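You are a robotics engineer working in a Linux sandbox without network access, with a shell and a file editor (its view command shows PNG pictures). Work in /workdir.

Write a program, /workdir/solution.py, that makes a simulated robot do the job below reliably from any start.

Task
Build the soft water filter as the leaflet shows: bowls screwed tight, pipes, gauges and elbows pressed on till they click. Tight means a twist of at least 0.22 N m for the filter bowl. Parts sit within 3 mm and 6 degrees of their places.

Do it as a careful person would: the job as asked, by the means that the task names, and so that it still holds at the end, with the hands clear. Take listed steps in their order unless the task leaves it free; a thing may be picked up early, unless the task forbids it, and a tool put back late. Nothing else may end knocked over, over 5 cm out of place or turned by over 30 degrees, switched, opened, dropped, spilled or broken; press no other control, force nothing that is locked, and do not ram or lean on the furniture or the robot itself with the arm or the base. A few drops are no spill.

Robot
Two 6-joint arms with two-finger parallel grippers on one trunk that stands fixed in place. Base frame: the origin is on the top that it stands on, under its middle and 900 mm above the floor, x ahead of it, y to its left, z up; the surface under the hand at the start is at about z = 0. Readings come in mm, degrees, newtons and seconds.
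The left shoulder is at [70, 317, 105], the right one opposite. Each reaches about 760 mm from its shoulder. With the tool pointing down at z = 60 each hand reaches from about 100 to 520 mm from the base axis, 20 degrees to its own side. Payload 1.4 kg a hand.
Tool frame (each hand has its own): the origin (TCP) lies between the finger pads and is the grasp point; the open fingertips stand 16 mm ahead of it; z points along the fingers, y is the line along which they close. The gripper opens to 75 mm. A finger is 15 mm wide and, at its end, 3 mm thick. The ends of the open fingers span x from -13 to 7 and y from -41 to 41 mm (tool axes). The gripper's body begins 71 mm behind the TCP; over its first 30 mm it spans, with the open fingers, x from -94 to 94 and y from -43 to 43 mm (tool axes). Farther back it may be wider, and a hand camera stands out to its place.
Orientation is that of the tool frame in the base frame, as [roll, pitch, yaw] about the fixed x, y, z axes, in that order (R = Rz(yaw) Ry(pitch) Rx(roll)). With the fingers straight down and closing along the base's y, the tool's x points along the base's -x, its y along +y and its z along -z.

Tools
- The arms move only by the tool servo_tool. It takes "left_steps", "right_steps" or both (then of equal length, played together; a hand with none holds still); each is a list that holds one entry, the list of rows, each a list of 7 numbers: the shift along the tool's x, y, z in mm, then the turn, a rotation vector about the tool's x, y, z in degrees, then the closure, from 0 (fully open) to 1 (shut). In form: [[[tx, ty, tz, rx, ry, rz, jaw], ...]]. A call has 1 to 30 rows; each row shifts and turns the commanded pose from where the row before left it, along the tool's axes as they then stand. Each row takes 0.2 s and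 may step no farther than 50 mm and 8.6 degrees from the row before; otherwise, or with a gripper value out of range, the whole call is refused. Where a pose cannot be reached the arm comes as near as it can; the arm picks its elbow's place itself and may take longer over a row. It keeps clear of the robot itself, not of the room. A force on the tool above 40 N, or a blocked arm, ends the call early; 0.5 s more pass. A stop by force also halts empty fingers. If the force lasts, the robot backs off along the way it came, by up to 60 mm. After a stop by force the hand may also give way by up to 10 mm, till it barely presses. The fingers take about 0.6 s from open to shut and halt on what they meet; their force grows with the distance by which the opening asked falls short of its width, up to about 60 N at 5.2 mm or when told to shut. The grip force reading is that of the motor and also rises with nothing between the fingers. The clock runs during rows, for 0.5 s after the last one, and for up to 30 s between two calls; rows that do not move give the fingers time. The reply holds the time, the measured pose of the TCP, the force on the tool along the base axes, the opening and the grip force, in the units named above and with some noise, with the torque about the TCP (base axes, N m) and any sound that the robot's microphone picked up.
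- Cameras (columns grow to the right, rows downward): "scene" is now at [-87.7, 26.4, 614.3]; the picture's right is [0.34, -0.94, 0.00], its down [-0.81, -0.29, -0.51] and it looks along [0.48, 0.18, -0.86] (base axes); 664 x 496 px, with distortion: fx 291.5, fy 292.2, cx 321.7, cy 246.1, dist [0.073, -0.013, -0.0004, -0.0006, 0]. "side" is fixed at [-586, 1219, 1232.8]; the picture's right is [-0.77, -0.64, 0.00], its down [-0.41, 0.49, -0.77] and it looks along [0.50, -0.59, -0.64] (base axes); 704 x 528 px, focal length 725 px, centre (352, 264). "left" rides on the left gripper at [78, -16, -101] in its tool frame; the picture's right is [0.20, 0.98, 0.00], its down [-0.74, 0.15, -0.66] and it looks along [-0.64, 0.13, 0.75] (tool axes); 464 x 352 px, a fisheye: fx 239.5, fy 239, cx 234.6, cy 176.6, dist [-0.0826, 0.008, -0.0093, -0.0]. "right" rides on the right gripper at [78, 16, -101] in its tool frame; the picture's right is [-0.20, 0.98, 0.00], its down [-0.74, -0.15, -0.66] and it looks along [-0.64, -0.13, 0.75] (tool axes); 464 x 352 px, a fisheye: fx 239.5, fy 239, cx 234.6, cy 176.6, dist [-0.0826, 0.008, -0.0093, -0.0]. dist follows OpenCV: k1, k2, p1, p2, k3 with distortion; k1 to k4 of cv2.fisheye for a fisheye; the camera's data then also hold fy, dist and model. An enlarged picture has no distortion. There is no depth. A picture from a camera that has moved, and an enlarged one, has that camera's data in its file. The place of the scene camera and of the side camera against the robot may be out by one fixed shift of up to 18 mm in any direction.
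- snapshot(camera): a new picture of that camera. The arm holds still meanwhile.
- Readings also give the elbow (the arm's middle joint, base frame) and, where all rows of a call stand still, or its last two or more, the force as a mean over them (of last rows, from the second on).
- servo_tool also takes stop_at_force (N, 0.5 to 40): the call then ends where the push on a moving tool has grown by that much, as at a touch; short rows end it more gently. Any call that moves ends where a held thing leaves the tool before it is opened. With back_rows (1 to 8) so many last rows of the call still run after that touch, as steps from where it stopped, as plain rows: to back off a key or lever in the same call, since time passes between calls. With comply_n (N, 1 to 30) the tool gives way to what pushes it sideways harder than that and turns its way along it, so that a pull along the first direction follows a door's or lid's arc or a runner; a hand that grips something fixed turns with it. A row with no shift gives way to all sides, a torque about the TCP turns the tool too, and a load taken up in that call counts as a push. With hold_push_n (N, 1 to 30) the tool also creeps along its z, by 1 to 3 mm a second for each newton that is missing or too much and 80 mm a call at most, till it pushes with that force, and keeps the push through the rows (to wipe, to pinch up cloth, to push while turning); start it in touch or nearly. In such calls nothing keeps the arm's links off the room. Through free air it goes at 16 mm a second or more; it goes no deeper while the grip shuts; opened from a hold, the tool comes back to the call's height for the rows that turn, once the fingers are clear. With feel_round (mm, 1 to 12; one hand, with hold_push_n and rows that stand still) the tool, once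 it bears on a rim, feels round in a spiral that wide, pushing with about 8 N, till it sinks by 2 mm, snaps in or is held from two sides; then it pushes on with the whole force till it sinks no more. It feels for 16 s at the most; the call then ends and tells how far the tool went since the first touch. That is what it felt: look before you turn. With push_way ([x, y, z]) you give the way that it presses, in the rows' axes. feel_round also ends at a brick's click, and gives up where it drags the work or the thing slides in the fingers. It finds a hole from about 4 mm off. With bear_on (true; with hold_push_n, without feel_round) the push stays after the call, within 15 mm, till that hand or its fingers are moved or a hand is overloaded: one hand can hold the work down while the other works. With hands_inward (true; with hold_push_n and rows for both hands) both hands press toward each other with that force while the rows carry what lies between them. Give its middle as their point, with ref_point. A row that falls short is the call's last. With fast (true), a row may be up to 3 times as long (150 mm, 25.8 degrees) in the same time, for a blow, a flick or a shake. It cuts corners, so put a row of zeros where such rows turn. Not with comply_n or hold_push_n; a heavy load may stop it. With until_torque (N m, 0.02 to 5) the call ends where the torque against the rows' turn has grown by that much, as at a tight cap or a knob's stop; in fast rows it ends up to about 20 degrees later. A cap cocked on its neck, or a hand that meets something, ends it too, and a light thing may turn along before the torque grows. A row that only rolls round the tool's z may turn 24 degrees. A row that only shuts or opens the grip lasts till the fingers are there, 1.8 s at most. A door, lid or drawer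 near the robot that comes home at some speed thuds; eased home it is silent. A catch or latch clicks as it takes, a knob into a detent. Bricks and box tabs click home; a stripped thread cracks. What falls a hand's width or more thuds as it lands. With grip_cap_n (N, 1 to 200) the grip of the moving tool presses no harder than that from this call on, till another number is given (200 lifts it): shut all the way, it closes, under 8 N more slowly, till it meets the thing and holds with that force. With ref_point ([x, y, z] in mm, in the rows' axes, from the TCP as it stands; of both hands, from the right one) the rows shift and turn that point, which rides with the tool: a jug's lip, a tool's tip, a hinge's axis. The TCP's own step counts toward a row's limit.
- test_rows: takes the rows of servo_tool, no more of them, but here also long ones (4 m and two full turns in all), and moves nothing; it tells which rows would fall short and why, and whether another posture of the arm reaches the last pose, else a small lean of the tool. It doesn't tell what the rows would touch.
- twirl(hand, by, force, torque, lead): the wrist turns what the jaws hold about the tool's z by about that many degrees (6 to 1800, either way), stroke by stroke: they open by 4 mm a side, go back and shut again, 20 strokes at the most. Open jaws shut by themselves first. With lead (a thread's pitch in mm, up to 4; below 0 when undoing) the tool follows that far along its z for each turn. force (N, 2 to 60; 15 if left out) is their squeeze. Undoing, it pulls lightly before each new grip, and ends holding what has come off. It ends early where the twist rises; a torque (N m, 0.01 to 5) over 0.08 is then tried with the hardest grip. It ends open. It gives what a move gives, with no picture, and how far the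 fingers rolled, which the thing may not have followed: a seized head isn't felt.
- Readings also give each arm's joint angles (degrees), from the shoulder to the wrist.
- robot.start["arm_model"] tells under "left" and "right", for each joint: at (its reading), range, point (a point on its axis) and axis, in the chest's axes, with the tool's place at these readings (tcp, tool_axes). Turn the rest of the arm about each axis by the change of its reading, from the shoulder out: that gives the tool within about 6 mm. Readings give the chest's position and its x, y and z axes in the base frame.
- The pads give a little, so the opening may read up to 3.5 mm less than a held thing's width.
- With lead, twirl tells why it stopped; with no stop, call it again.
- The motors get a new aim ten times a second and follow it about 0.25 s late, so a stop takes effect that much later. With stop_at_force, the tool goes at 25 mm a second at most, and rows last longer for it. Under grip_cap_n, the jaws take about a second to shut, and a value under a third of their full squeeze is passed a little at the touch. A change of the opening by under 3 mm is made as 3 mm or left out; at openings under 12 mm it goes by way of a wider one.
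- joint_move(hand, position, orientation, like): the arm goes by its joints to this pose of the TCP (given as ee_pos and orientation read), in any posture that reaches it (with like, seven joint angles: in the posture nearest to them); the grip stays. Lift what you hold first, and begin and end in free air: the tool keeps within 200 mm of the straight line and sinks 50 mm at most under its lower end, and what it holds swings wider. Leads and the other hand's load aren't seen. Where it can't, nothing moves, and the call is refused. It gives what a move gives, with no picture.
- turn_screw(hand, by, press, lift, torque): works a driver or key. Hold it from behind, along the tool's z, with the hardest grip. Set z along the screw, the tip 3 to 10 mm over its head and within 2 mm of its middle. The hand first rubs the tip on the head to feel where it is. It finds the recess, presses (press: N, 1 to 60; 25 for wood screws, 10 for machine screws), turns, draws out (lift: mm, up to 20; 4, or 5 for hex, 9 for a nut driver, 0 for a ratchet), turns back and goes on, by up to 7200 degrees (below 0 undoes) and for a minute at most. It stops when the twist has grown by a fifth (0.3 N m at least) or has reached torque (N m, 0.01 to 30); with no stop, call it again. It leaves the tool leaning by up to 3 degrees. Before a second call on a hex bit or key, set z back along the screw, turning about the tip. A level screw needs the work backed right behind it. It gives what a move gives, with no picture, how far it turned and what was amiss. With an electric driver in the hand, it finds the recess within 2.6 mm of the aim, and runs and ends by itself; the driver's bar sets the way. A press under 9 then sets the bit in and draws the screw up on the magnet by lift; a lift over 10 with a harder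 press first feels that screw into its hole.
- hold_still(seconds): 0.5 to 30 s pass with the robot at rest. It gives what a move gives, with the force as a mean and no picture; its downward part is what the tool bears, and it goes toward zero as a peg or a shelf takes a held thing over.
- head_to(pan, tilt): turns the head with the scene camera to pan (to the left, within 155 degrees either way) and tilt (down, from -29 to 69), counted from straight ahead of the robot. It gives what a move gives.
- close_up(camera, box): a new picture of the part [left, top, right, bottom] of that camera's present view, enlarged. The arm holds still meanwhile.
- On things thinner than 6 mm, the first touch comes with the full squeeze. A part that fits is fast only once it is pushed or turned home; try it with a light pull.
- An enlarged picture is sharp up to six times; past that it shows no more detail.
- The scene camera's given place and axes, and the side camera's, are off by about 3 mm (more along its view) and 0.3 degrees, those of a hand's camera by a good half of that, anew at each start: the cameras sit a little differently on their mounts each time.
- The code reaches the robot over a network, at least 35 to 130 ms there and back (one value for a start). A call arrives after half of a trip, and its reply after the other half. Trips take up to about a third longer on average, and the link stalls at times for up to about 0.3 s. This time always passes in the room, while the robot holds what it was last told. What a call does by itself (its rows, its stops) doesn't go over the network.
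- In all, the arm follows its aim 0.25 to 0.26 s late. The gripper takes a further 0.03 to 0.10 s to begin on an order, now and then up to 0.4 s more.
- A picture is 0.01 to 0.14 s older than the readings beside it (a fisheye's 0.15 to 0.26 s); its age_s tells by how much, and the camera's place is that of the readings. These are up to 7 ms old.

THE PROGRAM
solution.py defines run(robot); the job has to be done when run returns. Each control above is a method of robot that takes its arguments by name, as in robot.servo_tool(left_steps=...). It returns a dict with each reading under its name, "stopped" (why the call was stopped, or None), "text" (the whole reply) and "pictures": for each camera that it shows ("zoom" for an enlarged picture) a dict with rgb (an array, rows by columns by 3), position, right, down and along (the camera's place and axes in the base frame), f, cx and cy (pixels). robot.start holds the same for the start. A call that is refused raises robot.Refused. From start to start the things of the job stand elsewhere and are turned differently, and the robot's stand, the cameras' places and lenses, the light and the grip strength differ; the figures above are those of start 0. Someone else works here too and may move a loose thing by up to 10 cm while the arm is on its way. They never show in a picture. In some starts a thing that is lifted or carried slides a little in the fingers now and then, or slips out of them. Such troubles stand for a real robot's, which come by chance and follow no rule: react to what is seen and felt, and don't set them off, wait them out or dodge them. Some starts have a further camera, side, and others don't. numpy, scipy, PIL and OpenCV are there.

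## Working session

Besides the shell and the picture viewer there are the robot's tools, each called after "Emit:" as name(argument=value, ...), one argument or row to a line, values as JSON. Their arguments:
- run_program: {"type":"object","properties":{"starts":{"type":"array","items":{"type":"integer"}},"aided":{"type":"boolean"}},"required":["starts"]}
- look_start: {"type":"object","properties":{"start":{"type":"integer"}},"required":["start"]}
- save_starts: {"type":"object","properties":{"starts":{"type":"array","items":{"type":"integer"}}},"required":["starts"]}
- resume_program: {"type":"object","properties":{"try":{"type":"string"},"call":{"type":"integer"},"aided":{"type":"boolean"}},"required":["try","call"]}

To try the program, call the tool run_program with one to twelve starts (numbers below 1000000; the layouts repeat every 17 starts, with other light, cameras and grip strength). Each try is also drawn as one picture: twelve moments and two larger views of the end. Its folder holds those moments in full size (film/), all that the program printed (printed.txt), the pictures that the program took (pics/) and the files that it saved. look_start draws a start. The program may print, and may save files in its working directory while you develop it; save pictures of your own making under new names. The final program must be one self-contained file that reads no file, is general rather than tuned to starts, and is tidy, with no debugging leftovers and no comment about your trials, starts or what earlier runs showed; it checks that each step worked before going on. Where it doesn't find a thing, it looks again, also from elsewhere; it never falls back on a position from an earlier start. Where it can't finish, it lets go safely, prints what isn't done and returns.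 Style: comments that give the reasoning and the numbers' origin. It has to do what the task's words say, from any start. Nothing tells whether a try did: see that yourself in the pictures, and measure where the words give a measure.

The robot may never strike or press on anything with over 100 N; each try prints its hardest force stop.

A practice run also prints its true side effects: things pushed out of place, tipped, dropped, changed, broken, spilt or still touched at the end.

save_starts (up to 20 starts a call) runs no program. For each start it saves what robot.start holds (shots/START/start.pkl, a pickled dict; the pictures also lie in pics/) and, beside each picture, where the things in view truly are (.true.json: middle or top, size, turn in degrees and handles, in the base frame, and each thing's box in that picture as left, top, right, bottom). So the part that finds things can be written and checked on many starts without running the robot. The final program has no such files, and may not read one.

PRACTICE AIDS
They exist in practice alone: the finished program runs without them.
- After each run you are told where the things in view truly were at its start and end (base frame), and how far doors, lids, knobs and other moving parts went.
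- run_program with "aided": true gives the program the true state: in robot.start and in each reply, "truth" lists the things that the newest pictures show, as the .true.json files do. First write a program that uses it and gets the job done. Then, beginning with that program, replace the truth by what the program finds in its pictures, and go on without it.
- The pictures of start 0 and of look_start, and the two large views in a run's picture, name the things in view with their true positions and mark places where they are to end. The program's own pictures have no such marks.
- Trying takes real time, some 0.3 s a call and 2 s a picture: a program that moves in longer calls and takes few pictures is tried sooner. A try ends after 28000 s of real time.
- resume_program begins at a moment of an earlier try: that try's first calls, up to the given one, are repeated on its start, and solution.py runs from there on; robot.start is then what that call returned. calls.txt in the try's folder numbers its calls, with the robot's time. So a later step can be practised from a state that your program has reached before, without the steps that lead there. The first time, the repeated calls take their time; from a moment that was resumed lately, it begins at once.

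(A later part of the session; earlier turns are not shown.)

```bash
cd /workdir/dev/src; cat a_head.py b_shapes.py c_vision.py
```

```text
"""Builds the soft water filter in the order of its leaflet.

Lengths are in mm, angles in degrees, forces in N and torques in N m.
"""
import itertools
import re

import cv2
import numpy as np
from scipy.spatial import ConvexHull

# ---------------------------------------------------------------------------
# Poses (4 x 4 matrices)
# ---------------------------------------------------------------------------

X_AXIS, Y_AXIS, UP = np.eye(3)
RAD = np.pi / 180


def turn(vector):
    """The rotation matrix of a rotation vector."""
    return cv2.Rodrigues(np.asarray(vector, float) * RAD)[0]


def angle_vector(rotation):
    """The rotation vector of a rotation matrix."""
    return cv2.Rodrigues(np.ascontiguousarray(rotation))[0].ravel() / RAD


def pose(place=(0, 0, 0), rotation=None):
    result = np.eye(4)
    result[:3, 3] = place
    if rotation is not None:
        result[:3, :3] = rotation
    return result


def inverse(frame):
    return pose(-frame[:3, :3].T @ frame[:3, 3], frame[:3, :3].T)


def apply(frame, points):
    return np.asarray(points, float) @ frame[:3, :3].T + frame[:3, 3]


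def nudged(frame, step):
    """The frame shifted by step[:3] and turned about its origin by step[3:], in outer axes."""
    return pose(frame[:3, 3] + step[:3], turn(step[3:]) @ frame[:3, :3])


def difference(frame, start):
    """The step that nudges start into frame."""
    return np.r_[frame[:3, 3] - start[:3, 3], angle_vector(frame[:3, :3] @ start[:3, :3].T)]


def raised(frame, height):
    return pose(frame[:3, 3] + height * UP, frame[:3, :3])


def unit(vectors):
    return vectors / (np.linalg.norm(vectors, axis=-1, keepdims=True) + 1e-12)


def heading(vector):
    return np.arctan2(vector[1], vector[0]) / RAD


def tilt(frame):
    """The angle between the frame's z and the vertical."""
    return np.arccos(np.clip(frame[2, 2], -1, 1)) / RAD


def level(frame):
    """The frame with its tilt taken out."""
    return nudged(frame, np.r_[0, 0, 0, unit(np.cross(frame[:3, 2], UP)) * tilt(frame)])


def spun(frame, angle):
    """The frame turned about its own z."""
    return frame @ pose(rotation=turn(angle * UP))


def lever(arm):
    """Carries a step of a rigid body from one point to another that lies `arm` away."""
    result = np.eye(6)
    result[:3, 3:] = np.cross(np.eye(3), arm).T * RAD
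    return result


def spread(shift, height, lean, spin):
    """The covariance of a pose: sideways, upward, tilt and turn about the vertical."""
    return np.diag(np.square([shift, shift, height, lean, lean, spin], dtype=float))


# ---------------------------------------------------------------------------
# Shapes. Sizes were measured on enlarged pictures of the kit and the gripper.
# ---------------------------------------------------------------------------

class Solid:
    """A convex body, for telling what is hidden and what is in the way."""

    def __init__(self, points):
        self.points = np.asarray(points, float)
        self.hull = ConvexHull(self.points)
        planes = np.unique(self.hull.equations.round(4), axis=0)
        self.normals, self.offsets = planes[:, :3].T, planes[:, 3]

    def skin(self, spacing=5.0):
        """Points along the body's edges."""
        ends = self.points[self.hull.simplices[:, [[0, 1], [1, 2], [2, 0]]].reshape(-1, 2)]
        points = np.vstack([np.linspace(a, b, int(np.linalg.norm(b - a) / spacing) + 2) for a, b in ends])
        return points[np.unique((points // spacing), axis=0, return_index=True)[1]]

    def distance(self, points):
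        """Never more than the true distance; negative inside."""
        return (points @ self.normals + self.offsets).max(-1)

    def hides(self, eye, points, margin):
        """Which lines of sight pass through the body, grown by the margin."""
        near = eye @ self.normals + self.offsets - margin
        fall = near - (points @ self.normals + self.offsets - margin)
        fall[np.abs(fall) < 1e-9] = 1e-9
        crossing = near / fall
        enters = np.where(fall > 0, crossing, 0).max(-1)
        return enters < np.where(fall < 0, crossing, 1).min(-1).clip(max=1)


def circle(count):
    angles = np.linspace(0, 2 * np.pi, count, endpoint=False)
    return np.c_[np.cos(angles), np.sin(angles), 0 * angles]


def box(x, y, z):
    return Solid(list(itertools.product(x, y, z)))


def drum(profile, frame=np.eye(4)):
    """The convex body that (radius, height) pairs sweep about the frame's z."""
    return Solid(apply(frame, np.vstack([r * circle(20) + z * UP for r, z in profile])))


def edges(points, along, outward, colour):
    """Edge samples, one a row: place, direction, the side away from `colour`, its number."""
    rows = np.empty((len(points), 10))
    rows[:, :3], rows[:, 3:6], rows[:, 6:9] = points, along, outward
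    rows[:, 9] = list(COLOURS).index(colour)
    return rows


class Lathe:
    """A turned surface. The profile runs up its outside as (radius, height, colour from here on).

    A change of colour shows as an edge inside the outline.
    """

    def __init__(self, profile, frame=np.eye(4), count=48, closed=False):
        self.frame, self.count, self.closed = frame, count, closed
        self.corners = np.array([corner[:2] for corner in profile], float)
        self.colours = [corner[2] for corner in profile]
        runs = np.roll(self.corners, -1, 0) - self.corners
        self.lengths, self.runs = np.linalg.norm(runs, axis=1), unit(runs)
        self.faces = len(profile) - (not closed)

    def solid(self):
        return drum([corner for corner in self.corners if corner[0]], self.frame)

    def outline(self, eye):
        """The edges seen from the eye, before asking what hides them."""
        eye = apply(inverse(self.frame), eye)
        radial, rows = circle(self.count), []
        around = np.cross(UP, radial)
        for i in range(self.faces):
            (r, z), (dr, dz), colour = self.corners[i], self.runs[i], self.colours[i]
            if dz > 0.3 and self.lengths[i] > 2:
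                # Where the line of sight grazes this cone.
                cosine = (r + dr * (eye[2] - z) / dz) / (np.hypot(*eye[:2]) + 1e-9)
                count = int(np.clip(self.lengths[i] * self.count / 60, 2, 20))
                runs = (np.arange(count)[:, None] + 0.5) * self.lengths[i] / count
                for side in (-1, 1) if abs(cosine) < 1 else ():
                    angle = heading(eye) * RAD + side * np.arccos(cosine)
                    out = np.array([np.cos(angle), np.sin(angle), 0])
                    along = dr * out + dz * UP
                    rows.append(edges(r * out + z * UP + runs * along, along, out, colour))
            if r == 0 or not (i or self.closed):
                continue
            # The rim between this face and the one before it.
            (br, bz), before = self.runs[i - 1], self.colours[i - 1]
            points = r * radial + z * UP
            lower, upper = bz * radial - br * UP, dz * radial - dr * UP
            sees_lower = ((eye - points) * lower).sum(1) > 0
            sees_upper = ((eye - points) * upper).sum(1) > 0
            convex = br * dz - bz * dr > 1e-6
            onward = (br + dr) * radial + (bz + dz) * UP
            for chosen, outward, inside in (
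                    (sees_lower & ~sees_upper & convex, lower + upper, before),
                    (sees_upper & ~sees_lower & convex, lower + upper, colour),
                    (sees_lower & sees_upper & (before != colour), -onward, colour)):
                rows.append(edges(points[chosen], around[chosen], outward[chosen], inside))
        rows = np.vstack(rows)
        rows[:, :9] = (rows[:, :9].reshape(-1, 3) @ self.frame[:3, :3].T).reshape(-1, 9)
        rows[:, :3] += self.frame[:3, 3]
        return rows


class Shape:
    """A part: its origin is the middle of its mouth, with z up when it is fitted.

    core: points that show the part's colour from wherever they are seen.
    period: the turn about z after which it looks the same, 0 if it is round.
    """

    def __init__(self, colour, lathes, solids, core, period=0, opaque=True):
        self.colour, self.lathes, self.solids, self.core = colour, lathes, solids, core
        self.period, self.opaque = period, opaque
        self.skin = np.vstack([solid.skin() for solid in solids])
        self.corners = np.vstack([solid.points for solid in solids])
        self.height = self.corners[:, 2].max()
        self.middle = self.height / 2 * UP
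        self.radius = np.linalg.norm(self.corners - self.middle, axis=1).max()

    def outline(self, eye):
        rows = np.vstack([lathe.outline(eye) for lathe in self.lathes])
        for solid in self.solids if self.opaque else ():
            rows = rows[~solid.hides(eye, rows[:, :3], -0.25)]
        return rows


def tube(radius, low, high, chamfer, colour):
    """The profile of a chamfered cylinder."""
    return [(0, low, colour), (radius - chamfer, low, colour), (radius, low + chamfer, colour),
            (radius, high - chamfer, colour), (radius - chamfer, high, colour), (0, high, colour)]


def body(profile, frame=np.eye(4)):
    return drum([corner[:2] for corner in profile if corner[0]], frame)


def hoops(radius, heights, count=6):
    return np.vstack([radius * circle(count) + z * UP for z in heights])


def make_ring():
    section = (26.75, 2.5) + 2.58 * (circle(8) @ turn(22.5 * UP))[:, :2]
    lathe = Lathe([(*corner, "red") for corner in section], count=64, closed=True)
    return Shape("red", [lathe], [drum([(29, 0), (29, 5)])], hoops(26.7, [2.5], 24), opaque=False)


def make_cartridge(colour):
    foot, head = tube(18.95, 0, 5, 1, colour), tube(18.95, 70, 75, 1, colour)
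    side = [(18.4, 5, colour), (18.4, 70, colour)]
    return Shape(colour, [Lathe(foot[:4]), Lathe(side), Lathe(head[2:])],
                 [body(tube(18.5, 0, 75, 0.8, colour))], hoops(14, [4, 26, 49, 71]))


def make_bowl():
    collar = [(0, 0, "navy"), (27.9, 0, "navy"), (28.3, 0.4, "navy"), (28.3, 11.5, "navy")]
    glass = [(27.5, 11.5, "glass"), (27.5, 79, "glass")]
    cap = [(0, 79.2, "navy"), (28, 79.2, "navy"), (28, 88, "navy"), (24, 92, "navy"), (0, 92, "navy")]
    return Shape("navy", [Lathe(collar), Lathe(glass), Lathe(cap)],
                 [body(collar), body(glass), body(cap)], np.vstack([hoops(23, [86], 12), hoops(10, [86])]))


def make_gauge():
    socket, case = tube(8.9, 0, 16, 0.6, "brass"), tube(16.9, 20, 36, 1.5, "steel")
    case.insert(5, (14.85, 36, "white"))
    return Shape("white", [Lathe(socket[:4]), Lathe(case)],
                 [drum([(9, 0), (9, 20)]), body(case)], np.vstack([hoops(11, [36], 12), hoops(5, [36])]))


def make_post(height, colour, y=0):
    """An upright of a pipe."""
    profile = [(0, 0), (8.45, 0), (8.95, 0.5), (8.95, height - 1), (7.95, height), (0, height)]
    return Lathe([(*corner, colour) for corner in profile], pose(y * Y_AXIS))


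def make_link():
    bar = Lathe(tube(6.95, -8, 8, 0, "grey")[2:4], pose((0, 0, 23), turn((-90, 0, 0))))
    lathes = [make_post(32, "grey", -16), make_post(32, "grey", 16), bar]
    core = np.vstack([hoops(6, [4, 16, 28], 4) + y * Y_AXIS for y in (-16, 16)] + [hoops(4, [23], 4)])
    return Shape("grey", lathes, [lathe.solid() for lathe in lathes], core, period=180)


def make_elbow(colour):
    """The spout points along y."""
    spout = Lathe(tube(5.5, 7, 24, 0.6, colour)[2:], pose((0, 0, 25), turn((-90, 0, 0))))
    lathes = [make_post(34, colour), spout]
    core = np.vstack([hoops(6, [4, 16, 30], 4)] + [hoops(2, [25], 3) + y * Y_AXIS for y in (15, 20)])
    return Shape(colour, lathes, [lathe.solid() for lathe in lathes], core, period=360)


class BlockShape:
    """The origin is the middle of the top; x points to the necks and y to the inlet."""

    colour = "white"
    THICKNESS, FILLET = 30, 5.2
    NECKS = [np.array([32., y, 0]) for y in (90, 0, -90)]  # sediment, carbon, resin
    NECK_HEIGHT, SPIGOT_HEIGHT = 13, 22
    NIPPLES = [np.array([-46., y, 0]) for y in (140, 98, 60, 28, -28, -60, -98, -140)]
    NIPPLE_HEIGHT = 13.6

    def __init__(self):
        nipple = [(3.9, 0, "brass"), (3.9, self.NIPPLE_HEIGHT - 1.4, "brass"),
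                  (2.5, self.NIPPLE_HEIGHT, "brass"), (0, self.NIPPLE_HEIGHT, "brass")]
        self.lathes = [Lathe([(5, 0, "white")] + nipple, pose(at), 20) for at in self.NIPPLES]
        self.slab = box((-70, 70), (-160, 160), (-self.THICKNESS, 0))
        self.studs = [body(nipple, pose(at)) for at in self.NIPPLES]
        for at in self.NECKS:
            self.studs += [drum([(23.2, 0), (23.2, self.NECK_HEIGHT)], pose(at)),
                           drum([(5, 0), (5, self.SPIGOT_HEIGHT)], pose(at))]
        self.skin = np.vstack([solid.skin() for solid in [self.slab] + self.studs])
        # For hiding, the slab is lower, so that it doesn't hide what lies on it.
        self.solids = [box((-70, 70), (-160, 160), (-self.THICKNESS, -4))] + self.studs
        self.core = np.array(list(itertools.product((-60, -28, 60), range(-148, 149, 37), [0])), float)
        rows, radial = [], circle(24)
        for neck in self.NECKS:
            label = np.array([-7.8, neck[1], 0])
            for side in (-1, 1):
                rows.append(edges(label + side * 5.45 * X_AXIS + np.outer(range(-24, 25, 4), Y_AXIS),
                                  Y_AXIS, -side * X_AXIS, "white"))
                rows.append(edges(label + side * 25.9 * Y_AXIS + np.outer(range(-4, 5, 2), X_AXIS),
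                                  X_AXIS, -side * Y_AXIS, "white"))
            rows.append(edges(neck + 20.35 * radial + self.NECK_HEIGHT * UP,
                              np.cross(UP, radial), -radial, "white"))
        self.marks = np.vstack(rows)

    def outline(self, eye):
        rows = [self.marks] + [lathe.outline(eye) for lathe in self.lathes]
        for out, along, half, length in ((X_AXIS, Y_AXIS, 70, 150), (Y_AXIS, X_AXIS, 160, 60)):
            for outward in (out, -out):
                # The line of sight grazes the rounded edge, unless it sees the side below.
                axis = outward * (half - self.FILLET) - self.FILLET * UP
                normal = unit(np.cross(along, axis - eye))
                normal *= np.sign(normal @ outward)
                if normal[2] > 0.05:
                    runs = np.outer(range(-length, length + 1, 6), along)
                    rows.append(edges(axis + self.FILLET * normal + runs, along, normal, "white"))
        rows = np.vstack(rows)
        for solid in self.studs:
            rows = rows[~solid.hides(eye, rows[:, :3], -0.25)]
        return rows


# A ring comes on a rack of two short bars, which stick out from under it.
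RACK_HEIGHT = 7
RACK = np.vstack([box((side * 19, side * 33), (-4, 4), (0, RACK_HEIGHT)).skin(3) for side in (1, -1)])


class Fingertips:
    """The outline of the open fingers as their own camera sees them, in tool axes."""

    def __init__(self):
        back, rows = np.arange(1.5, 24, 1.5), []  # distances from the tip
        for mirror in np.array([(1, 1, 1), (1, -1, 1)]):
< truncated lines 354-384 >
...rame, FINGER_SOLIDS) for frame in finger_frames(tool, opening)] + [(tool, BODY_SOLIDS)]


def finger_solids(tool, opening):
    """What the hand's own camera sees of the gripper."""
    return hand_solids(tool, opening)[:2] + [(tool, BODY_SOLIDS[:1])]


# ---------------------------------------------------------------------------
# Vision: fitting a shape's outline to pictures
# ---------------------------------------------------------------------------

# Colours once the block is balanced to grey: the middle and half the range of log(R/G),
# the same of log(B/G), and the least and the most brightness (0 to 255).
COLOURS = {
    "red": (1.0, 0.3, -0.3, 0.2, 25, 255),
    "orange": (0.53, 0.15, -0.76, 0.28, 45, 255),
    "brass": (0.38, 0.2, -0.6, 0.35, 20, 255),
    "green": (-0.7, 0.35, -0.64, 0.25, 25, 255),
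    "blue": (-0.52, 0.35, 0.57, 0.2, 35, 255),
    "navy": (-0.33, 0.22, 0.33, 0.15, 12, 110),
    "glass": (0, 0.2, 0, 0.25, 30, 190),
    "white": (0.02, 0.07, -0.03, 0.09, 110, 255),
    "grey": (0, 0.05, 0.02, 0.07, 40, 160),
    "black": (0.02, 0.12, -0.01, 0.12, 0, 45),
    "board": (0.2, 0.13, -0.22, 0.17, 15, 170),
    "steel": (0.12, 0.2, -0.15, 0.25, 35, 255),
}


def likeness(rgb, colour):
    """How well pixels match a colour, from 0 to 1."""
    red, red_range, blue, blue_range, least, most = COLOURS[colour]
    logs = np.log(np.maximum(rgb, 0) + 8)  # the 8 calms the noise of dark pixels
    level = np.log(np.maximum(rgb, 0).mean(-1) + 8)
    dim = np.maximum(np.log(least + 8) - level, level - np.log(most + 8)).clip(min=0)
    off = (((logs[..., 0] - logs[..., 1] - red) / red_range) ** 2
           + ((logs[..., 2] - logs[..., 1] - blue) / blue_range) ** 2 + (dim / 0.15) ** 2)
    return 1 / (1 + (off / 2) ** 2)


def sample(image, pixels):
    """Reads an image at a two-dimensional array of pixel positions."""
    pixels = pixels.astype(np.float32)
    return cv2.remap(image, pixels[..., 0], pixels[..., 1], cv2.INTER_LINEAR,
                     borderMode=cv2.BORDER_REPLICATE)


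def camera_pose(picture):
    """The camera's pose as the robot reports it (its axes come rounded)."""
    left, _, right = np.linalg.svd(np.array([picture[k] for k in ("right", "down", "along")]).T)
    return pose(picture["position"], left @ right)


class View:
    """A picture together with the best estimate of its camera's pose."""

    def __init__(self, picture, frame, balance=1.0):
        self.picture, self.frame = picture, frame
        self.image = cv2.GaussianBlur((picture["rgb"] * balance).astype(np.float32), (0, 0), 0.8)
        self.size = np.array(self.image.shape[1::-1])

    def project(self, points):
        data = self.picture
        x, y, z = np.moveaxis(apply(inverse(self.frame), points), -1, 0)
        if data.get("model") == "fisheye":
            radius = np.hypot(x, y) + 1e-9
            angle = np.arctan2(radius, z).clip(max=1.35)  # the polynomial folds back further out
            scale = angle * np.polyval([*data["dist"][::-1], 1], angle ** 2) / radius
            x, y = x * scale, y * scale
        else:
            x, y = x / np.maximum(z, 1), y / np.maximum(z, 1)
            if "dist" in data:
                k1, k2, p1, p2, k3 = data["dist"]
                square = np.minimum(x * x + y * y, 3)
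                scale = 1 + square * (k1 + square * (k2 + square * k3))
                x, y = (x * scale + 2 * p1 * x * y + p2 * (square + 2 * x * x),
                        y * scale + 2 * p2 * x * y + p1 * (square + 2 * y * y))
        pixels = np.stack([data["f"] * x + data["cx"], data.get("fy", data["f"]) * y + data["cy"]], -1)
        return pixels - 0.5  # the camera's data count from the first pixel's corner

    def shows(self, points, border=4):
        pixels = self.project(points)
        ahead = unit(points - self.frame[:3, 3]) @ self.frame[:3, 2]
        # The fisheye's image circle ends 60 degrees off its axis.
        return ((pixels > border) & (pixels < self.size - border)).all(-1) & (ahead > 0.52)


def hidden(eye, points, bodies, margin=1.5):
    """Which points lie behind any of the (pose, solids) pairs."""
    result = np.zeros(len(points), bool)
    for frame, solids in bodies:
        back = np.linalg.inv(frame)
        local_eye, local = apply(back, eye), apply(back, points)
        for solid in solids:
            result |= solid.hides(local_eye, local, margin)
    return result


class Outline:
    """A shape's visible edge samples in one view, and how they move with its pose."""

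    def __init__(self, view, frame, rows):
        rows = rows[view.shows(apply(frame, rows[:, :3]))]
        self.view, self.rows, self.colours = view, rows, rows[:, 9].astype(int)
        points = apply(frame, rows[:, :3])
        self.pixels = view.project(points)
        slope = np.stack([view.project(points + 0.1 * axis) - self.pixels for axis in np.eye(3)], -1) * 10
        along = np.einsum("nij,nj->ni", slope, rows[:, 3:6] @ frame[:3, :3].T)
        outward = np.einsum("nij,nj->ni", slope, rows[:, 6:9] @ frame[:3, :3].T)
        normals = unit(along[:, ::-1] * (-1, 1))
        self.normals = normals * np.sign((normals * outward).sum(1, keepdims=True))
        self.scale = np.linalg.norm(slope, axis=(1, 2)) / np.sqrt(2)  # pixels per mm
        self.motion = np.concatenate([slope, np.cross((points - frame[:3, 3])[:, None], slope) * RAD], -1)

    def match(self, rgb):
        """The likeness of readings (one row a sample) to each sample's own colour."""
        result = np.zeros(rgb.shape[:-1])
        for number in np.unique(self.colours):
            chosen = self.colours == number
            result[chosen] = likeness(rgb[chosen], list(COLOURS)[number])
        return result

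    def rough_step(self, covariance):
        """The step within the covariance that best lays the outline over edges of its colours.

        Each sample scores a grid of shifts once; thousands of poses then cost one look-up each.
        """
        view, half = self.view, 16
        drift = np.sqrt(np.einsum("nij,jk,nik->n", self.motion, covariance, self.motion) / 2)
        cell = max(1.0, 3 * np.median(drift) / half)
        image = cv2.GaussianBlur(view.image, (0, 0), 0.6 * cell)
        grid = np.stack(np.meshgrid(*[np.arange(-half, half + 1)] * 2, indexing="ij"), -1).reshape(-1, 2)
        keep = slice(None, None, len(self.pixels) // 250 + 1)
        part = self.subset(keep)
        places = part.pixels[:, None] + cell * grid
        across = max(2, 1.5 * cell) * part.normals[:, None]
        inner, outer = sample(image, places - across), sample(image, places + across)
        contrast = np.linalg.norm(inner - outer, axis=-1)
        inside, outside = part.match(inner), part.match(outer)
        scores = contrast / (contrast + 25) * (0.3 + 0.7 * inside) + 0.5 * (inside - outside)
        root, random = np.linalg.cholesky(covariance), np.random.default_rng(0)
        motion = part.motion @ root / cell
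        tries, rows = random.normal(0, 1.3, (3000, 6)), np.arange(len(scores))
        for width in (0.5, 0.3, 0.2, 0.1, 0.05):
            cells = np.rint(np.tensordot(tries, motion, (1, 2))).astype(int).clip(-half, half) + half
            merit = scores[rows, cells[..., 0] * (2 * half + 1) + cells[..., 1]].mean(1)
            best = tries[np.argsort(0.004 * (tries ** 2).sum(1) - merit)[:15]]
            tries = np.vstack([best, np.repeat(best, 60, 0) + random.normal(0, width, (900, 6))])
        return root @ best[0]

    def subset(self, chosen):
        part = object.__new__(Outline)
        part.__dict__ = {name: value if name == "view" else value[chosen]
                         for name, value in self.__dict__.items()}
        return part

    def nearest_edges(self, reach):
        """For each sample the best edge within reach (mm): offset (pixels), weight, colour match."""
        reach = np.maximum(reach * self.scale, 1.6)[:, None]
        half = 2 * int(reach.max() + 4)
        offsets = np.arange(-half, half + 1) / 2
        rgb = sample(self.view.image, self.pixels[:, None] + offsets[:, None] * self.normals[:, None])
        contrast = np.linalg.norm(np.roll(rgb, 2, 1) - np.roll(rgb, -2, 1), axis=-1)
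        inside = np.roll(self.match(rgb), 5, 1)
        before, after = np.roll(contrast, 1, 1), np.roll(contrast, -1, 1)
        peak = (contrast >= before) & (contrast > after) & (np.abs(offsets) <= reach)
        # A contrast of 6 levels over two pixels is the least that stands out from the grain.
        merit = peak * (contrast > 6) * contrast / (contrast + 20) * (0.3 + 0.7 * inside)
        best = (np.arange(len(rgb)), (merit * np.exp(-(offsets / reach) ** 2)).argmax(1))
        bend = np.minimum(before - 2 * contrast + after, -1e-6)[best]
        offset = offsets[best[1]] + 0.5 * np.clip((before - after)[best] / (2 * bend), -0.5, 0.5)
        return offset, np.minimum(1, 2 * merit[best]), inside[:, half]


class Fit:
    """A shape's pose in pictures taken from one place, given a guess and its covariance.

    frame, covariance: the result. information: what the pictures alone tell.
    support: the share of the visible outline that lies on edges; colour: that has its colour;
    seen: the share of the outline that is visible at all.
    """

    def __init__(self, views, shape, guess, covariance, bodies=(), rough=True):
        self.views, self.shape, self.bodies = views, shape, bodies
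        self.frame, self.covariance, self.information = guess, covariance, np.zeros((6, 6))
        self.support = self.colour = self.seen = self.quality = self.count = 0
        outlines = self.outlines()
        if not outlines:
            return
        if rough:
            self.frame = nudged(guess, outlines[0].rough_step(covariance))
        for reach in (3, 2, 1.2, 0.8, 0.6):
            outlines = self.outlines()
            if not outlines:
                return
            offset, weight, colour = np.hstack([line.nearest_edges(reach) for line in outlines])
            motion = np.vstack([np.einsum("ni,nij->nj", line.normals, line.motion) for line in outlines])
            scale = np.concatenate([line.scale for line in outlines])
            # An edge is placed to 0.3 pixels, the model to 0.1 mm. Neighbours err alike, so all
            # the samples together count as no more than 40. Blur can also swell the whole outline,
            # which would pass for nearness: that swelling is a seventh unknown.
            noise = np.hypot(0.3, 0.1 * scale)
            motion = np.c_[motion, 0.5 * noise]
            prior = np.eye(7)
            prior[:6, :6] = np.linalg.inv(covariance)
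            trust = weight * min(1, 40 / len(weight)) / noise ** 2
            strayed, step = np.r_[difference(self.frame, guess), 0], np.zeros(7)
            for width in np.array([0.6, 0.4, 0.25, 0.25]) * reach:
                share = trust / (1 + ((offset - motion @ step) / np.maximum(width * scale, noise)) ** 2) ** 2
                normal = motion.T * share @ motion + prior
                step = np.linalg.solve(normal, motion.T * share @ offset - prior @ strayed)
            self.frame = nudged(self.frame, step[:6])
        self.covariance = np.linalg.inv(normal)[:6, :6]
        self.information = np.linalg.inv(self.covariance) - prior[:6, :6]
        on_edge = (weight > 0.15) & (np.abs(offset - motion @ step) < np.maximum(0.9, 0.35 * scale))
        self.support, self.colour, self.count = on_edge.mean(), colour.mean(), on_edge.sum()
        self.quality = self.support * (0.3 + 0.7 * self.colour) * min(1, self.seen / 0.5)

    def outlines(self):
        eye = self.views[0].frame[:3, 3]
        rows = self.shape.outline(apply(inverse(self.frame), eye))
        visible = rows[~hidden(eye, apply(self.frame, rows[:, :3]), self.bodies)]
        outlines = [Outline(view, self.frame, visible) for view in self.views]
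        self.seen = max(len(line.rows) for line in outlines) / len(rows)
        return [line for line in outlines if len(line.rows) >= 12]


def best_fit(view, shape, guesses, covariance, bodies):
    """The best supported of the fits from several guesses; one that shows little counts less."""
    return max((Fit([view], shape, guess, covariance, bodies) for guess in guesses),
               key=lambda fit: fit.support * min(1, fit.count / 30))


class Ground:
    """A view laid onto level planes, so that a shape's colour can be sought everywhere at once."""

    def __init__(self, view, low, high, cell=2.0):
        self.view, self.cell, self.pixels, self.layers = view, cell, {}, {}
        self.grid = np.stack(np.meshgrid(np.arange(low[0], high[0], cell), np.arange(low[1], high[1], cell),
                                         [0], indexing="ij"), -1)[:, :, 0]
        self.image = cv2.GaussianBlur(view.image, (0, 0), 0.8)
        self.matches = {}

    def layer(self, height, colour):
        """The likeness to a colour of what is seen in line with each cell."""
        height = 3 * round(height / 3)
        if height not in self.pixels:
            points = self.grid + height * UP
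            self.pixels[height] = self.view.project(points).astype(np.float32), self.view.shows(points, 1)
        if colour not in self.matches:
            self.matches[colour] = likeness(self.image, colour).astype(np.float32)
        if (height, colour) not in self.layers:
            pixels, shown = self.pixels[height]
            self.layers[height, colour] = sample(self.matches[colour], pixels) * shown
        return self.layers[height, colour]

    def spots(self, shape, rests, size):
        """Poses at which the shape's core has its colour and the surroundings don't, best first.

        rests: its possible poses at x = y = 0. size: the width of the surroundings.
        """
        best, which = np.zeros(self.grid.shape[:2], np.float32), np.zeros(self.grid.shape[:2], int)
        for number, rest in enumerate(rests):
            score = sum(np.roll(self.layer(z, shape.colour), (-round(x / self.cell), -round(y / self.cell)), (0, 1))
                        for x, y, z in apply(rest, shape.core)) / len(shape.core)
            score = cv2.blur(score, (3, 3)) - 0.8 * cv2.blur(score, (int(size / self.cell),) * 2)
            which[score > best] = number
            best = np.maximum(best, score)
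        apart = np.ones((int(size / self.cell / 4) * 2 + 1,) * 2)
        cells = np.argwhere((best == cv2.dilate(best, apart)) & (best > 0.22))
        cells = sorted(map(tuple, cells), key=lambda cell: -best[cell])
        return [pose(self.grid[cell]) @ rests[which[cell]] for cell in cells]


SHAPES = {
    "ring": make_ring(),
    "sediment cartridge": make_cartridge("white"),
    "carbon cartridge": make_cartridge("black"),
    "resin cartridge": make_cartridge("orange"),
    "bowl": make_bowl(),
    "link pipe": make_link(),
    "gauge": make_gauge(),
    "inlet elbow": make_elbow("blue"),
    "outlet elbow": make_elbow("green"),
}
BLOCK, FINGERTIPS = BlockShape(), Fingertips()
```

```bash
cd /workdir/dev/src; sed -n 252,297p b_shapes.py; cat d_arm.py
```

```text
class Fingertips:
    """The outline of the open fingers as their own camera sees them, in tool axes."""

    def __init__(self):
        back, rows = np.arange(1.5, 24, 1.5), []  # distances from the tip
        for mirror in np.array([(1, 1, 1), (1, -1, 1)]):
            inner = np.c_[-3 - 1.05 * back + 0.009 * back ** 2, 37.5 + 0 * back, 16 - back]
            outer = np.c_[7.5 + 0 * back, 39.87 + 0.18 * back, 16 - back]
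            tip = np.array([(7, y, 15.7) for y in (38.2, 38.5, 38.8, 39.1)])
            rows += [edges(inner * mirror, (1, 0, 1), (-1, 0, 1), "black"),
                     edges(outer * mirror, mirror * (0, -0.18, 1), mirror * Y_AXIS, "black"),
                     edges(tip * mirror, Y_AXIS, UP, "black")]
        self.rows = np.vstack(rows)

    def outline(self, _eye):
        return self.rows


# A finger's cross-sections: (z, x of its back, x of its front, its thickness), in tool axes.
FINGER = [(16, -3, 7, 3), (-4, -23, 8, 7), (-24, -42, 9, 14), (-44, -70, 10, 23), (-62, -94, 11, 28)]
FINGER_SOLIDS = [Solid([(x, y, z) for z, back, front, thickness in pair
                        for x in (back, front) for y in (0, thickness)])
                 for pair in zip(FINGER, FINGER[1:])]
# The palm, the wrist's barrel, and the camera on its stalk, which stands to either side.
BODY_SOLIDS = [box((-94, 12), (-45, 45), (-100, -60)), box((-78, -10), (-34, 34), (-240, -100)),
               box((-10, 70), (-24, 24), (-135, -105)), box((62, 96), (-32, 32), (-126, -88))]
# The camera's line of sight to the grasp point, ending short of what is held.
SIGHT = Solid([(78, y, -101) for y in (-16, 16)] + [(x, y, -20) for x in (12, 40) for y in (-22, 22)])


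def finger_frames(tool, opening):
    return [tool @ pose((0, side * opening / 2, 0), np.diag([1., side, 1])) for side in (1, -1)]


def hand_solids(tool, opening):
    """The gripper as (pose, solids) pairs."""
    return [(frame, FINGER_SOLIDS) for frame in finger_frames(tool, opening)] + [(tool, BODY_SOLIDS)]


def finger_solids(tool, opening):
    """What the hand's own camera sees of the gripper."""
    return hand_solids(tool, opening)[:2] + [(tool, BODY_SOLIDS[:1])]


# ---------------------------------------------------------------------------
# The arms
# ---------------------------------------------------------------------------

class Trouble(Exception):
    """A step did not go as meant; the caller may look again and repeat it."""


def hand_pose(place, yaw, pitch):
    """Fingers down, leaning by pitch toward the heading yaw; the camera is on the near side."""
    return pose(place, turn(yaw * UP) @ turn(-pitch * Y_AXIS) @ np.diag([-1., 1, -1]))


class Arm:
    """One arm: its kinematics, how its readings err, and its motion.

    The readings are up to 6 degrees off, so a Kalman filter learns from the hand camera's views
    of the block: six joint offsets, the sag of three joints, the place of the base, and a rest
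    that only holds near the posture in which it was seen.
    """

    JOINTS = [0, 1, 3, 4, 5, 6]  # the third of the seven readings is a placeholder
    OFFSETS, SAG, BASE, REST = slice(0, 6), slice(6, 9), slice(9, 15), slice(15, 24)
    PRIOR = np.array([1.5, 1.5, 1.5, 2.5, 2.5, 2.5, 0.15, 0.2, 1, 12, 12, 12, 0.4, 0.4, 0.1,
                      0.1, 0.1, 0.1, 0.15, 0.15, 0.15, 0.4, 0.4, 0.4])
    # From pressing on the block: N m per degree, and the degrees that friction holds a joint back.
    STIFFNESS = np.array([1.4, 1.4, 1.4, 0.175, 0.175, 0.175])
    FRICTION = np.array([0.18, 0.46, 0.5, 0.33, 0.3, 0.27])
    FULL_OPENING = 75.0

    def __init__(self, robot, side):
        self.robot, self.side = robot, side
        model, chest = robot.start["arm_model"][side], np.array(robot.start["chest position"])
        self.rest_joints = np.array(model["at"])[self.JOINTS]
        # The robot keeps each joint 1.5 degrees inside its range.
        self.limits = np.array(model["range"])[self.JOINTS] + (1.7, -1.7)
        self.limits[2, 0] = max(self.limits[2, 0], 20)  # a straighter elbow is hard to steer
        self.pivots = np.array(model["point"])[self.JOINTS] + chest
        self.axes = unit(np.array(model["axis"])[self.JOINTS])
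        left, _, right = np.linalg.svd(np.array(model["tool_axes"]).T)
        self.rest_tool = pose(model["tcp"] + chest, left @ right)
        self.base = self.pivots[0] * (1, 1, 0)
        self.lens = robot.start["pictures"][side]
        self.read_mount = self.mount = inverse(self.rest_tool) @ camera_pose(self.lens)
        self.errors, self.covariance = np.zeros(len(self.PRIOR)), np.diag(self.PRIOR ** 2)
        self.joints, self.lag = self.rest_joints, np.zeros(6)  # lag: commanded less read angles
        self.opening, self.balance, self.clicks = self.FULL_OPENING, np.ones(3), 0
        self.reading, self.parked = robot.start, False
        self.part = self.grip = self.held = None  # what the fingers hold, how, and its pose in the tool

    # ----- kinematics

    def chain(self, joints):
        """The tool's pose, and the joints' pivots and axes."""
        frame, pivots, axes = np.eye(4), [], []
        for pivot, axis, angle in zip(self.pivots, self.axes, joints - self.rest_joints):
            pivots.append(apply(frame, pivot))
            axes.append(frame[:3, :3] @ axis)
            rotation = turn(axis * angle)
            frame = frame @ pose(pivot - rotation @ pivot, rotation)
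        return frame @ self.rest_tool, np.array(pivots), np.array(axes)

    @staticmethod
    def jacobian(point, pivots, axes):
        return np.vstack([np.cross(axes, point - pivots).T * RAD, axes.T])

    def loads(self, joints):
        """Rough gravity torques; the filter learns their scale."""
        tool, pivots, axes = self.chain(joints)
        centres = np.array([pivots[1:3].mean(0), pivots[2:4].mean(0), pivots[3], pivots[4],
                            apply(tool, (-40, 0, -110))])
        weights = np.outer([0.009, 0.009, 0.004, 0.004, 0.007], -UP)  # N, scaled from mm to m
        return np.array([np.cross(centres[j - 1:] - pivots[j], weights[j - 1:]).sum(0) @ axes[j]
                         for j in (1, 2, 3)])

    def corrections(self, joints):
        """What to add to the read angles, and the frame in which the arm then stands."""
        rest, base = self.errors[self.REST], self.errors[self.BASE]
        angles = self.errors[self.OFFSETS] + rest[:6]
        angles[1:4] += self.errors[self.SAG] * self.loads(joints)
        return angles, nudged(pose(self.base), base + np.r_[rest[6:], 0, 0, 0]) @ pose(-self.base)

    def tool_at(self, joints):
        angles, stand = self.corrections(joints)
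        return stand @ self.chain(joints + angles)[0]

    @property
    def tool(self):
        """Where the tool truly is, as far as is known."""
        return self.tool_at(self.joints)

    def nearest(self, goal, seed=None, firmness=4.0, margin=0.0):
        """The readings within the joints' limits that bring the tool nearest to the goal.

        A degree of its turn counts as `firmness` mm.
        """
        if seed is None:  # a bent arm that faces the goal
            seed = np.array([0, 15, 90, 60, 90, 0.])
            facing = heading(self.chain(seed)[0][:3, 3] - self.base)
            seed[0] = (heading(goal[:3, 3] - self.base) - facing) * self.axes[0, 2]
        low, high = self.limits[:, 0] + margin, self.limits[:, 1] - margin
        joints, weights = seed.clip(low, high), np.repeat([1, firmness], 3)
        for _ in range(2):
            angles, stand = self.corrections(joints)
            aim = inverse(stand) @ goal
            for _ in range(15):
                tool, pivots, axes = self.chain(joints + angles)
                miss = difference(aim, tool) * weights
                slope = self.jacobian(tool[:3, 3], pivots, axes) * weights[:, None]
                for _ in range(3):
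                    step = np.linalg.solve(slope.T @ slope + 0.002 * np.eye(6), slope.T @ miss)
                    stuck = ((joints <= low) & (step < 0)) | ((joints >= high) & (step > 0))
                    if not stuck.any():
                        break
                    slope[:, stuck] = 0
                joints = (joints + step * 30 / max(30, np.abs(step).max())).clip(low, high)
                if np.abs(step).max() < 0.05:
                    break
        return joints

    def room(self, joints):
        """Degrees to the nearest joint limit."""
        return np.minimum(joints - self.limits[:, 0], self.limits[:, 1] - joints).min()

    def foot_gap(self, joints):
        """How far the hand is from where the robot stops it, lest it meet its own arm.

        By test_rows, the camera's body keeps 64 mm from the upper arm and stays over or beside
        the foot's plate, and the fingers keep 140 mm from the foot's axis.
        """
        tool, (_, shoulder, elbow, *_), _ = self.chain(joints)
        camera = apply(tool, self.read_mount[:3, 3] + (3, 0, -11))
        upward = unit(elbow - shoulder)
        beside = camera - shoulder - max(0, (camera - shoulder) @ upward) * upward
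        return min(np.linalg.norm(beside) - 64, max(np.linalg.norm((camera - self.base)[:2]) - 130, camera[2] - 70),
                   np.linalg.norm((tool[:3, 3] - self.base)[:2]) - 140)

    def solve(self, goal, seed=None):
        """The readings at which the tool is truly at the goal, or None."""
        joints = self.nearest(goal, seed)
        return joints if np.abs(difference(goal, self.tool_at(joints))).max() < 0.5 else None

    def stretch(self, joints, force, point):
        """How far to aim past the joints' angles to push down with a force at a point of the tool.

        Where the robot would refuse that aim, the push leans outward, by up to 12 degrees.
        """
        tool, pivots, axes = self.chain(joints)
        slope = self.jacobian(apply(tool, point), pivots, axes)[:3] * 1e-3 / RAD / self.STIFFNESS
        for lean in np.linspace(0, 0.21, 8):
            stretch = force * (lean * unit((tool[:3, 3] - self.base) * (1, 1, 0)) - UP) @ slope
            if not force or self.foot_gap(joints + stretch) > 10:
                break
        return stretch

    # ----- what the camera teaches

    def sensitivity(self, point):
        """How the hand's pose about a point depends on each error."""
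        angles, stand = self.corrections(self.joints)
        _, pivots, axes = self.chain(self.joints + angles)
        slope = self.jacobian(point, apply(stand, pivots), axes @ stand[:3, :3].T)
        return np.hstack([slope, slope[:, 1:4] * self.loads(self.joints), lever(point - self.base),
                          slope, np.eye(6)[:, :3]])

    def doubt(self, point):
        """The covariance of the hand's pose about a point."""
        slope = self.sensitivity(point)
        return slope @ self.covariance @ slope.T

    def slack(self, slide, swivel):
        """The covariance of what is held, which may slide and swivel between the pads."""
        tool = self.tool
        axes = lever((tool @ self.held)[:3, 3] - apply(tool, (0, 0, 10))) @ np.kron(np.eye(2), tool[:3, :3])
        return axes @ np.diag(np.square([slide, 0.6, slide, 1, swivel, 1 + swivel / 5])) @ axes.T

    def learn(self, fit, true_frame, leeway=0.0):
        """Corrects the errors by a fit of something whose pose is known to within a covariance."""
        slope = self.sensitivity(true_frame[:3, 3])
        doubt = slope @ self.covariance @ slope.T + leeway
        gain = self.covariance @ slope.T @ np.linalg.inv(doubt)
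        self.errors = self.errors + gain @ difference(true_frame, fit.frame)
        left = np.linalg.inv(np.linalg.inv(doubt) + fit.information)
        self.covariance = self.covariance - gain @ (doubt - left) @ gain.T

    def take_reading(self, tool, joints):
        """Sharpens joint readings (to 0.1 degree) by the tool's pose (to 0.1 mm)."""
        guess, pivots, axes = self.chain(joints)
        weights = np.array([0.5, 0.5, 0.5, 1, 1, 1])
        slope = self.jacobian(guess[:3, 3], pivots, axes) * weights[:, None]
        joints = joints + np.linalg.solve(slope.T @ slope + 0.3 * np.eye(6),
                                          slope.T @ (difference(tool, guess) * weights))
        moved = joints - self.joints
        keep = np.ones(len(self.errors))
        keep[self.REST] = np.exp(-np.abs(moved).max() / 15 - 0.02)
        self.errors = self.errors * keep
        self.covariance = self.covariance * np.outer(keep, keep) + np.diag((1 - keep ** 2) * self.PRIOR ** 2)
        self.joints, self.lag = joints, self.lag - moved

    def picture(self, points=None, border=0.0):
        """A picture from the hand: the whole view, or enlarged to just hold the points."""
        for _ in range(3):
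            before = self.tool
            picture = take_picture(self.robot, self.side, View(self.lens, before @ self.mount), points, border)
            self.take_reading(camera_pose(picture) @ inverse(self.read_mount), self.joints)
            # A picture is older than its reading, so it only counts once the arm has stopped creeping.
            if np.linalg.norm((self.tool - before)[:3, 3]) < 1.2:
                break
        return picture

    def views(self, pictures):
        return [View(picture, self.tool @ self.mount, self.balance) for picture in pictures]

    def find_mount(self):
        """Corrects the camera's given place, some 2 mm off, by the open fingers."""
        view = View(self.picture(apply(self.tool, FINGERTIPS.rows[:, :3]), 10), self.read_mount)
        fit = Fit([view], FINGERTIPS, np.eye(4), spread(2, 2.5, 0.05, 0.05))
        trace("  mount", fit.frame[:3, 3], fit)
        if fit.support > 0.6:
            self.mount = inverse(fit.frame) @ self.read_mount

    # ----- motion

    @property
    def width(self):
        return self.reading[self.side + "_width"]

    @property
    def twist(self):
        """The torque on the tool about the vertical."""
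        return self.reading[self.side + "_wrist_torque"][2]

    def felt_lag(self):
        """The lag that the force reading stands for, which the robot reckons from its soft joints."""
        tool, pivots, axes = self.chain(self.joints)
        wrench = np.r_[np.array(self.reading[self.side + "_force"]) * 1e-3 / RAD,
                       self.reading[self.side + "_wrist_torque"]]
        return -wrench @ self.jacobian(tool[:3, 3], pivots, axes) / self.STIFFNESS

    def send(self, rows, **options):
        try:
            reply = self.robot.servo_tool(**{self.side + "_steps": [rows]}, **options)
        except self.robot.Refused as refusal:
            self.lag = self.felt_lag()
            raise Trouble(f"the {self.side} arm refused a move: {refusal}")
        roll, pitch, yaw = reply[self.side + "_orientation"]
        rotation = turn(yaw * UP) @ turn(pitch * Y_AXIS) @ turn(roll * X_AXIS)
        self.reading = reply
        self.clicks += "snap" in reply["text"] or "click" in reply["text"]
        self.take_reading(pose(reply[self.side + "_ee_pos"], rotation),
                          np.array(reply[self.side + "_joint angles"])[self.JOINTS])
        trace("  lag", self.side, *self.lag, *self.felt_lag(), level=2)
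        short = max(map(float, re.findall(r"short by ([\d.]+) mm", reply["text"])), default=0)
        if reply["stopped"] or short > 6:
            self.lag = self.felt_lag()  # the robot may have set its aim anew
            raise Trouble(f"the {self.side} arm was stopped: {reply['stopped'] or 'out of reach'}")

    def command(self, aims, pause=0):
        """Plays commanded joint angles, one set a row, and then rests for some rows."""
        closure = 1 - self.opening / self.FULL_OPENING
        rows = [self.joints + self.lag]
        for aim in [*aims, *[aims[-1]] * pause]:
            # A row may be 50 mm and 8.6 degrees long.
            step = difference(self.chain(aim)[0], self.chain(rows[-1])[0])
            count = int(max(np.linalg.norm(step[:3]) / 45, np.linalg.norm(step[3:]) / 8)) + 1
            rows += list(np.linspace(rows[-1], aim, count + 1)[1:])
        for first in range(0, len(rows) - 1, 30):
            batch = rows[first:first + 31]
            frames = [self.chain(aim)[0] for aim in batch]
            steps = [inverse(before) @ after for before, after in zip(frames, frames[1:])]
            self.lag = batch[-1] - self.joints
            self.send([[*step[:3, 3].tolist(), *angle_vector(step[:3, :3]).tolist(), closure] for step in steps])

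    def follow(self, path, speed=25.0, stretch=0.0, pause=2, free=False):
        """Moves along a list of joint readings, at most `speed` mm a row, easing in and out.

        Each joint is aimed past its goal by its friction, and by the stretch of a push.
        The pause lets the arm settle, since a picture is up to 0.26 s old.
        free: nothing is touched on the way.
        """
        path = np.array([self.joints, *path])
        frames = [self.chain(joints)[0] for joints in path]
        steps = np.array([difference(after, before) for before, after in zip(frames, frames[1:])])
        sizes = np.maximum(np.linalg.norm(steps[:, :3], axis=1), 5 * np.linalg.norm(steps[:, 3:], axis=1))
        marks = np.r_[0, np.cumsum(sizes + 1e-6)]
        strain = self.lag - self.lag.clip(-self.FRICTION, self.FRICTION)
        count = int(np.ceil(1.5 * marks[-1] / speed + np.abs(stretch - strain).max() / 2))
        shares = np.linspace(0, 1, count + 1)
        shares = shares ** 2 * (3 - 2 * shares)
        goals = np.array([np.interp(shares * marks[-1], marks, column) for column in path.T]).T
        drag, aims = np.zeros(6), []
        for share, before, goal in zip(shares[1:], goals, goals[1:]):
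            # A joint stops within 0.15 degrees of its goal, so one that is within 0.1 is left at rest.
            drag = (drag + (goal - before) / 0.1).clip(-1, 1)
            aims.append(goal + drag * self.FRICTION + (1 - share) * strain + share * stretch)
        self.command(np.clip(aims, self.limits[:, 0], self.limits[:, 1]), pause)
        if free:
            # The lag is a sum over all rows so far, and drifts. In free air it is known: a joint
            # that has just slid lags by its friction, and one that sticks by no more.
            slid = (self.joints - path[0]) * drag > 0.1
            known = np.where(slid, np.sign(drag) * self.FRICTION, self.lag.clip(-self.FRICTION, self.FRICTION))
            self.lag = self.lag + np.where(slid, 0.2, 0.5) * (known - self.lag).clip(-1, 1)

    def line(self, goal):
        """Joint readings along the straight way to a pose, as far as the limits let the arm follow."""
        step = difference(goal, self.tool)
        count = int(max(np.linalg.norm(step[:3]) / 12, np.linalg.norm(step[3:]) / 5)) + 1
        path = [self.joints]
        for number in range(1, count + 1):
            path.append(self.nearest(nudged(self.tool, step * number / count), path[-1], 1, 0.7))
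        return path[1:]

    def move(self, goal, speed=20.0, force=0.0, free=False):
        """One straight move, ending in a downward push along the axis of what is held."""
        path = self.line(goal)
        point = np.zeros(3) if self.held is None else self.held[:3, 3]
        self.follow(path, speed, self.stretch(path[-1], force, point), free=free)

    def settle(self, goal, tolerance=0.7, tries=5):
        """Moves to a pose, and corrects till the mouth of what is held is over its place."""
        point = np.eye(4) if self.held is None else self.held
        for _ in range(tries):
            self.move(goal, 12, free=True)
            miss = difference(goal @ point, self.tool @ point)
            if np.linalg.norm(miss * (1, 1, 0.5, 0.4, 0.4, 0.4)) < tolerance:
                break
        if np.linalg.norm(miss[:3]) > 5:
            raise Trouble(f"the {self.side} hand does not get to its place")

    def set_fingers(self, opening, force=200):
        self.opening = float(np.clip(opening, 0, self.FULL_OPENING))
        row = [0.] * 6 + [1 - self.opening / self.FULL_OPENING]
        self.send([row] * 4, grip_cap_n=force)


def take_picture(robot, camera, whole, points=None, border=0.0):
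    """A snapshot, or a close-up of the points and a border (mm); `whole` is the camera's view."""
    if points is None:
        return robot.snapshot(camera=camera)["pictures"][camera]
    pixels = whole.project(points)
    scale = whole.picture["f"] / np.linalg.norm(points - whole.frame[:3, 3], axis=1).min()
    low, high = pixels.min(0) - border * scale, pixels.max(0) + border * scale
    half = np.maximum(high - low, whole.size.max() / 6) / 2  # no sharper beyond six times
    middle = ((low + high) / 2).clip(20, whole.size - 20)
    corners = np.r_[(middle - half).clip(min=0), (middle + half).clip(max=whole.size)]
    return robot.close_up(camera=camera, box=corners.round().astype(int).tolist())["pictures"]["zoom"]
```

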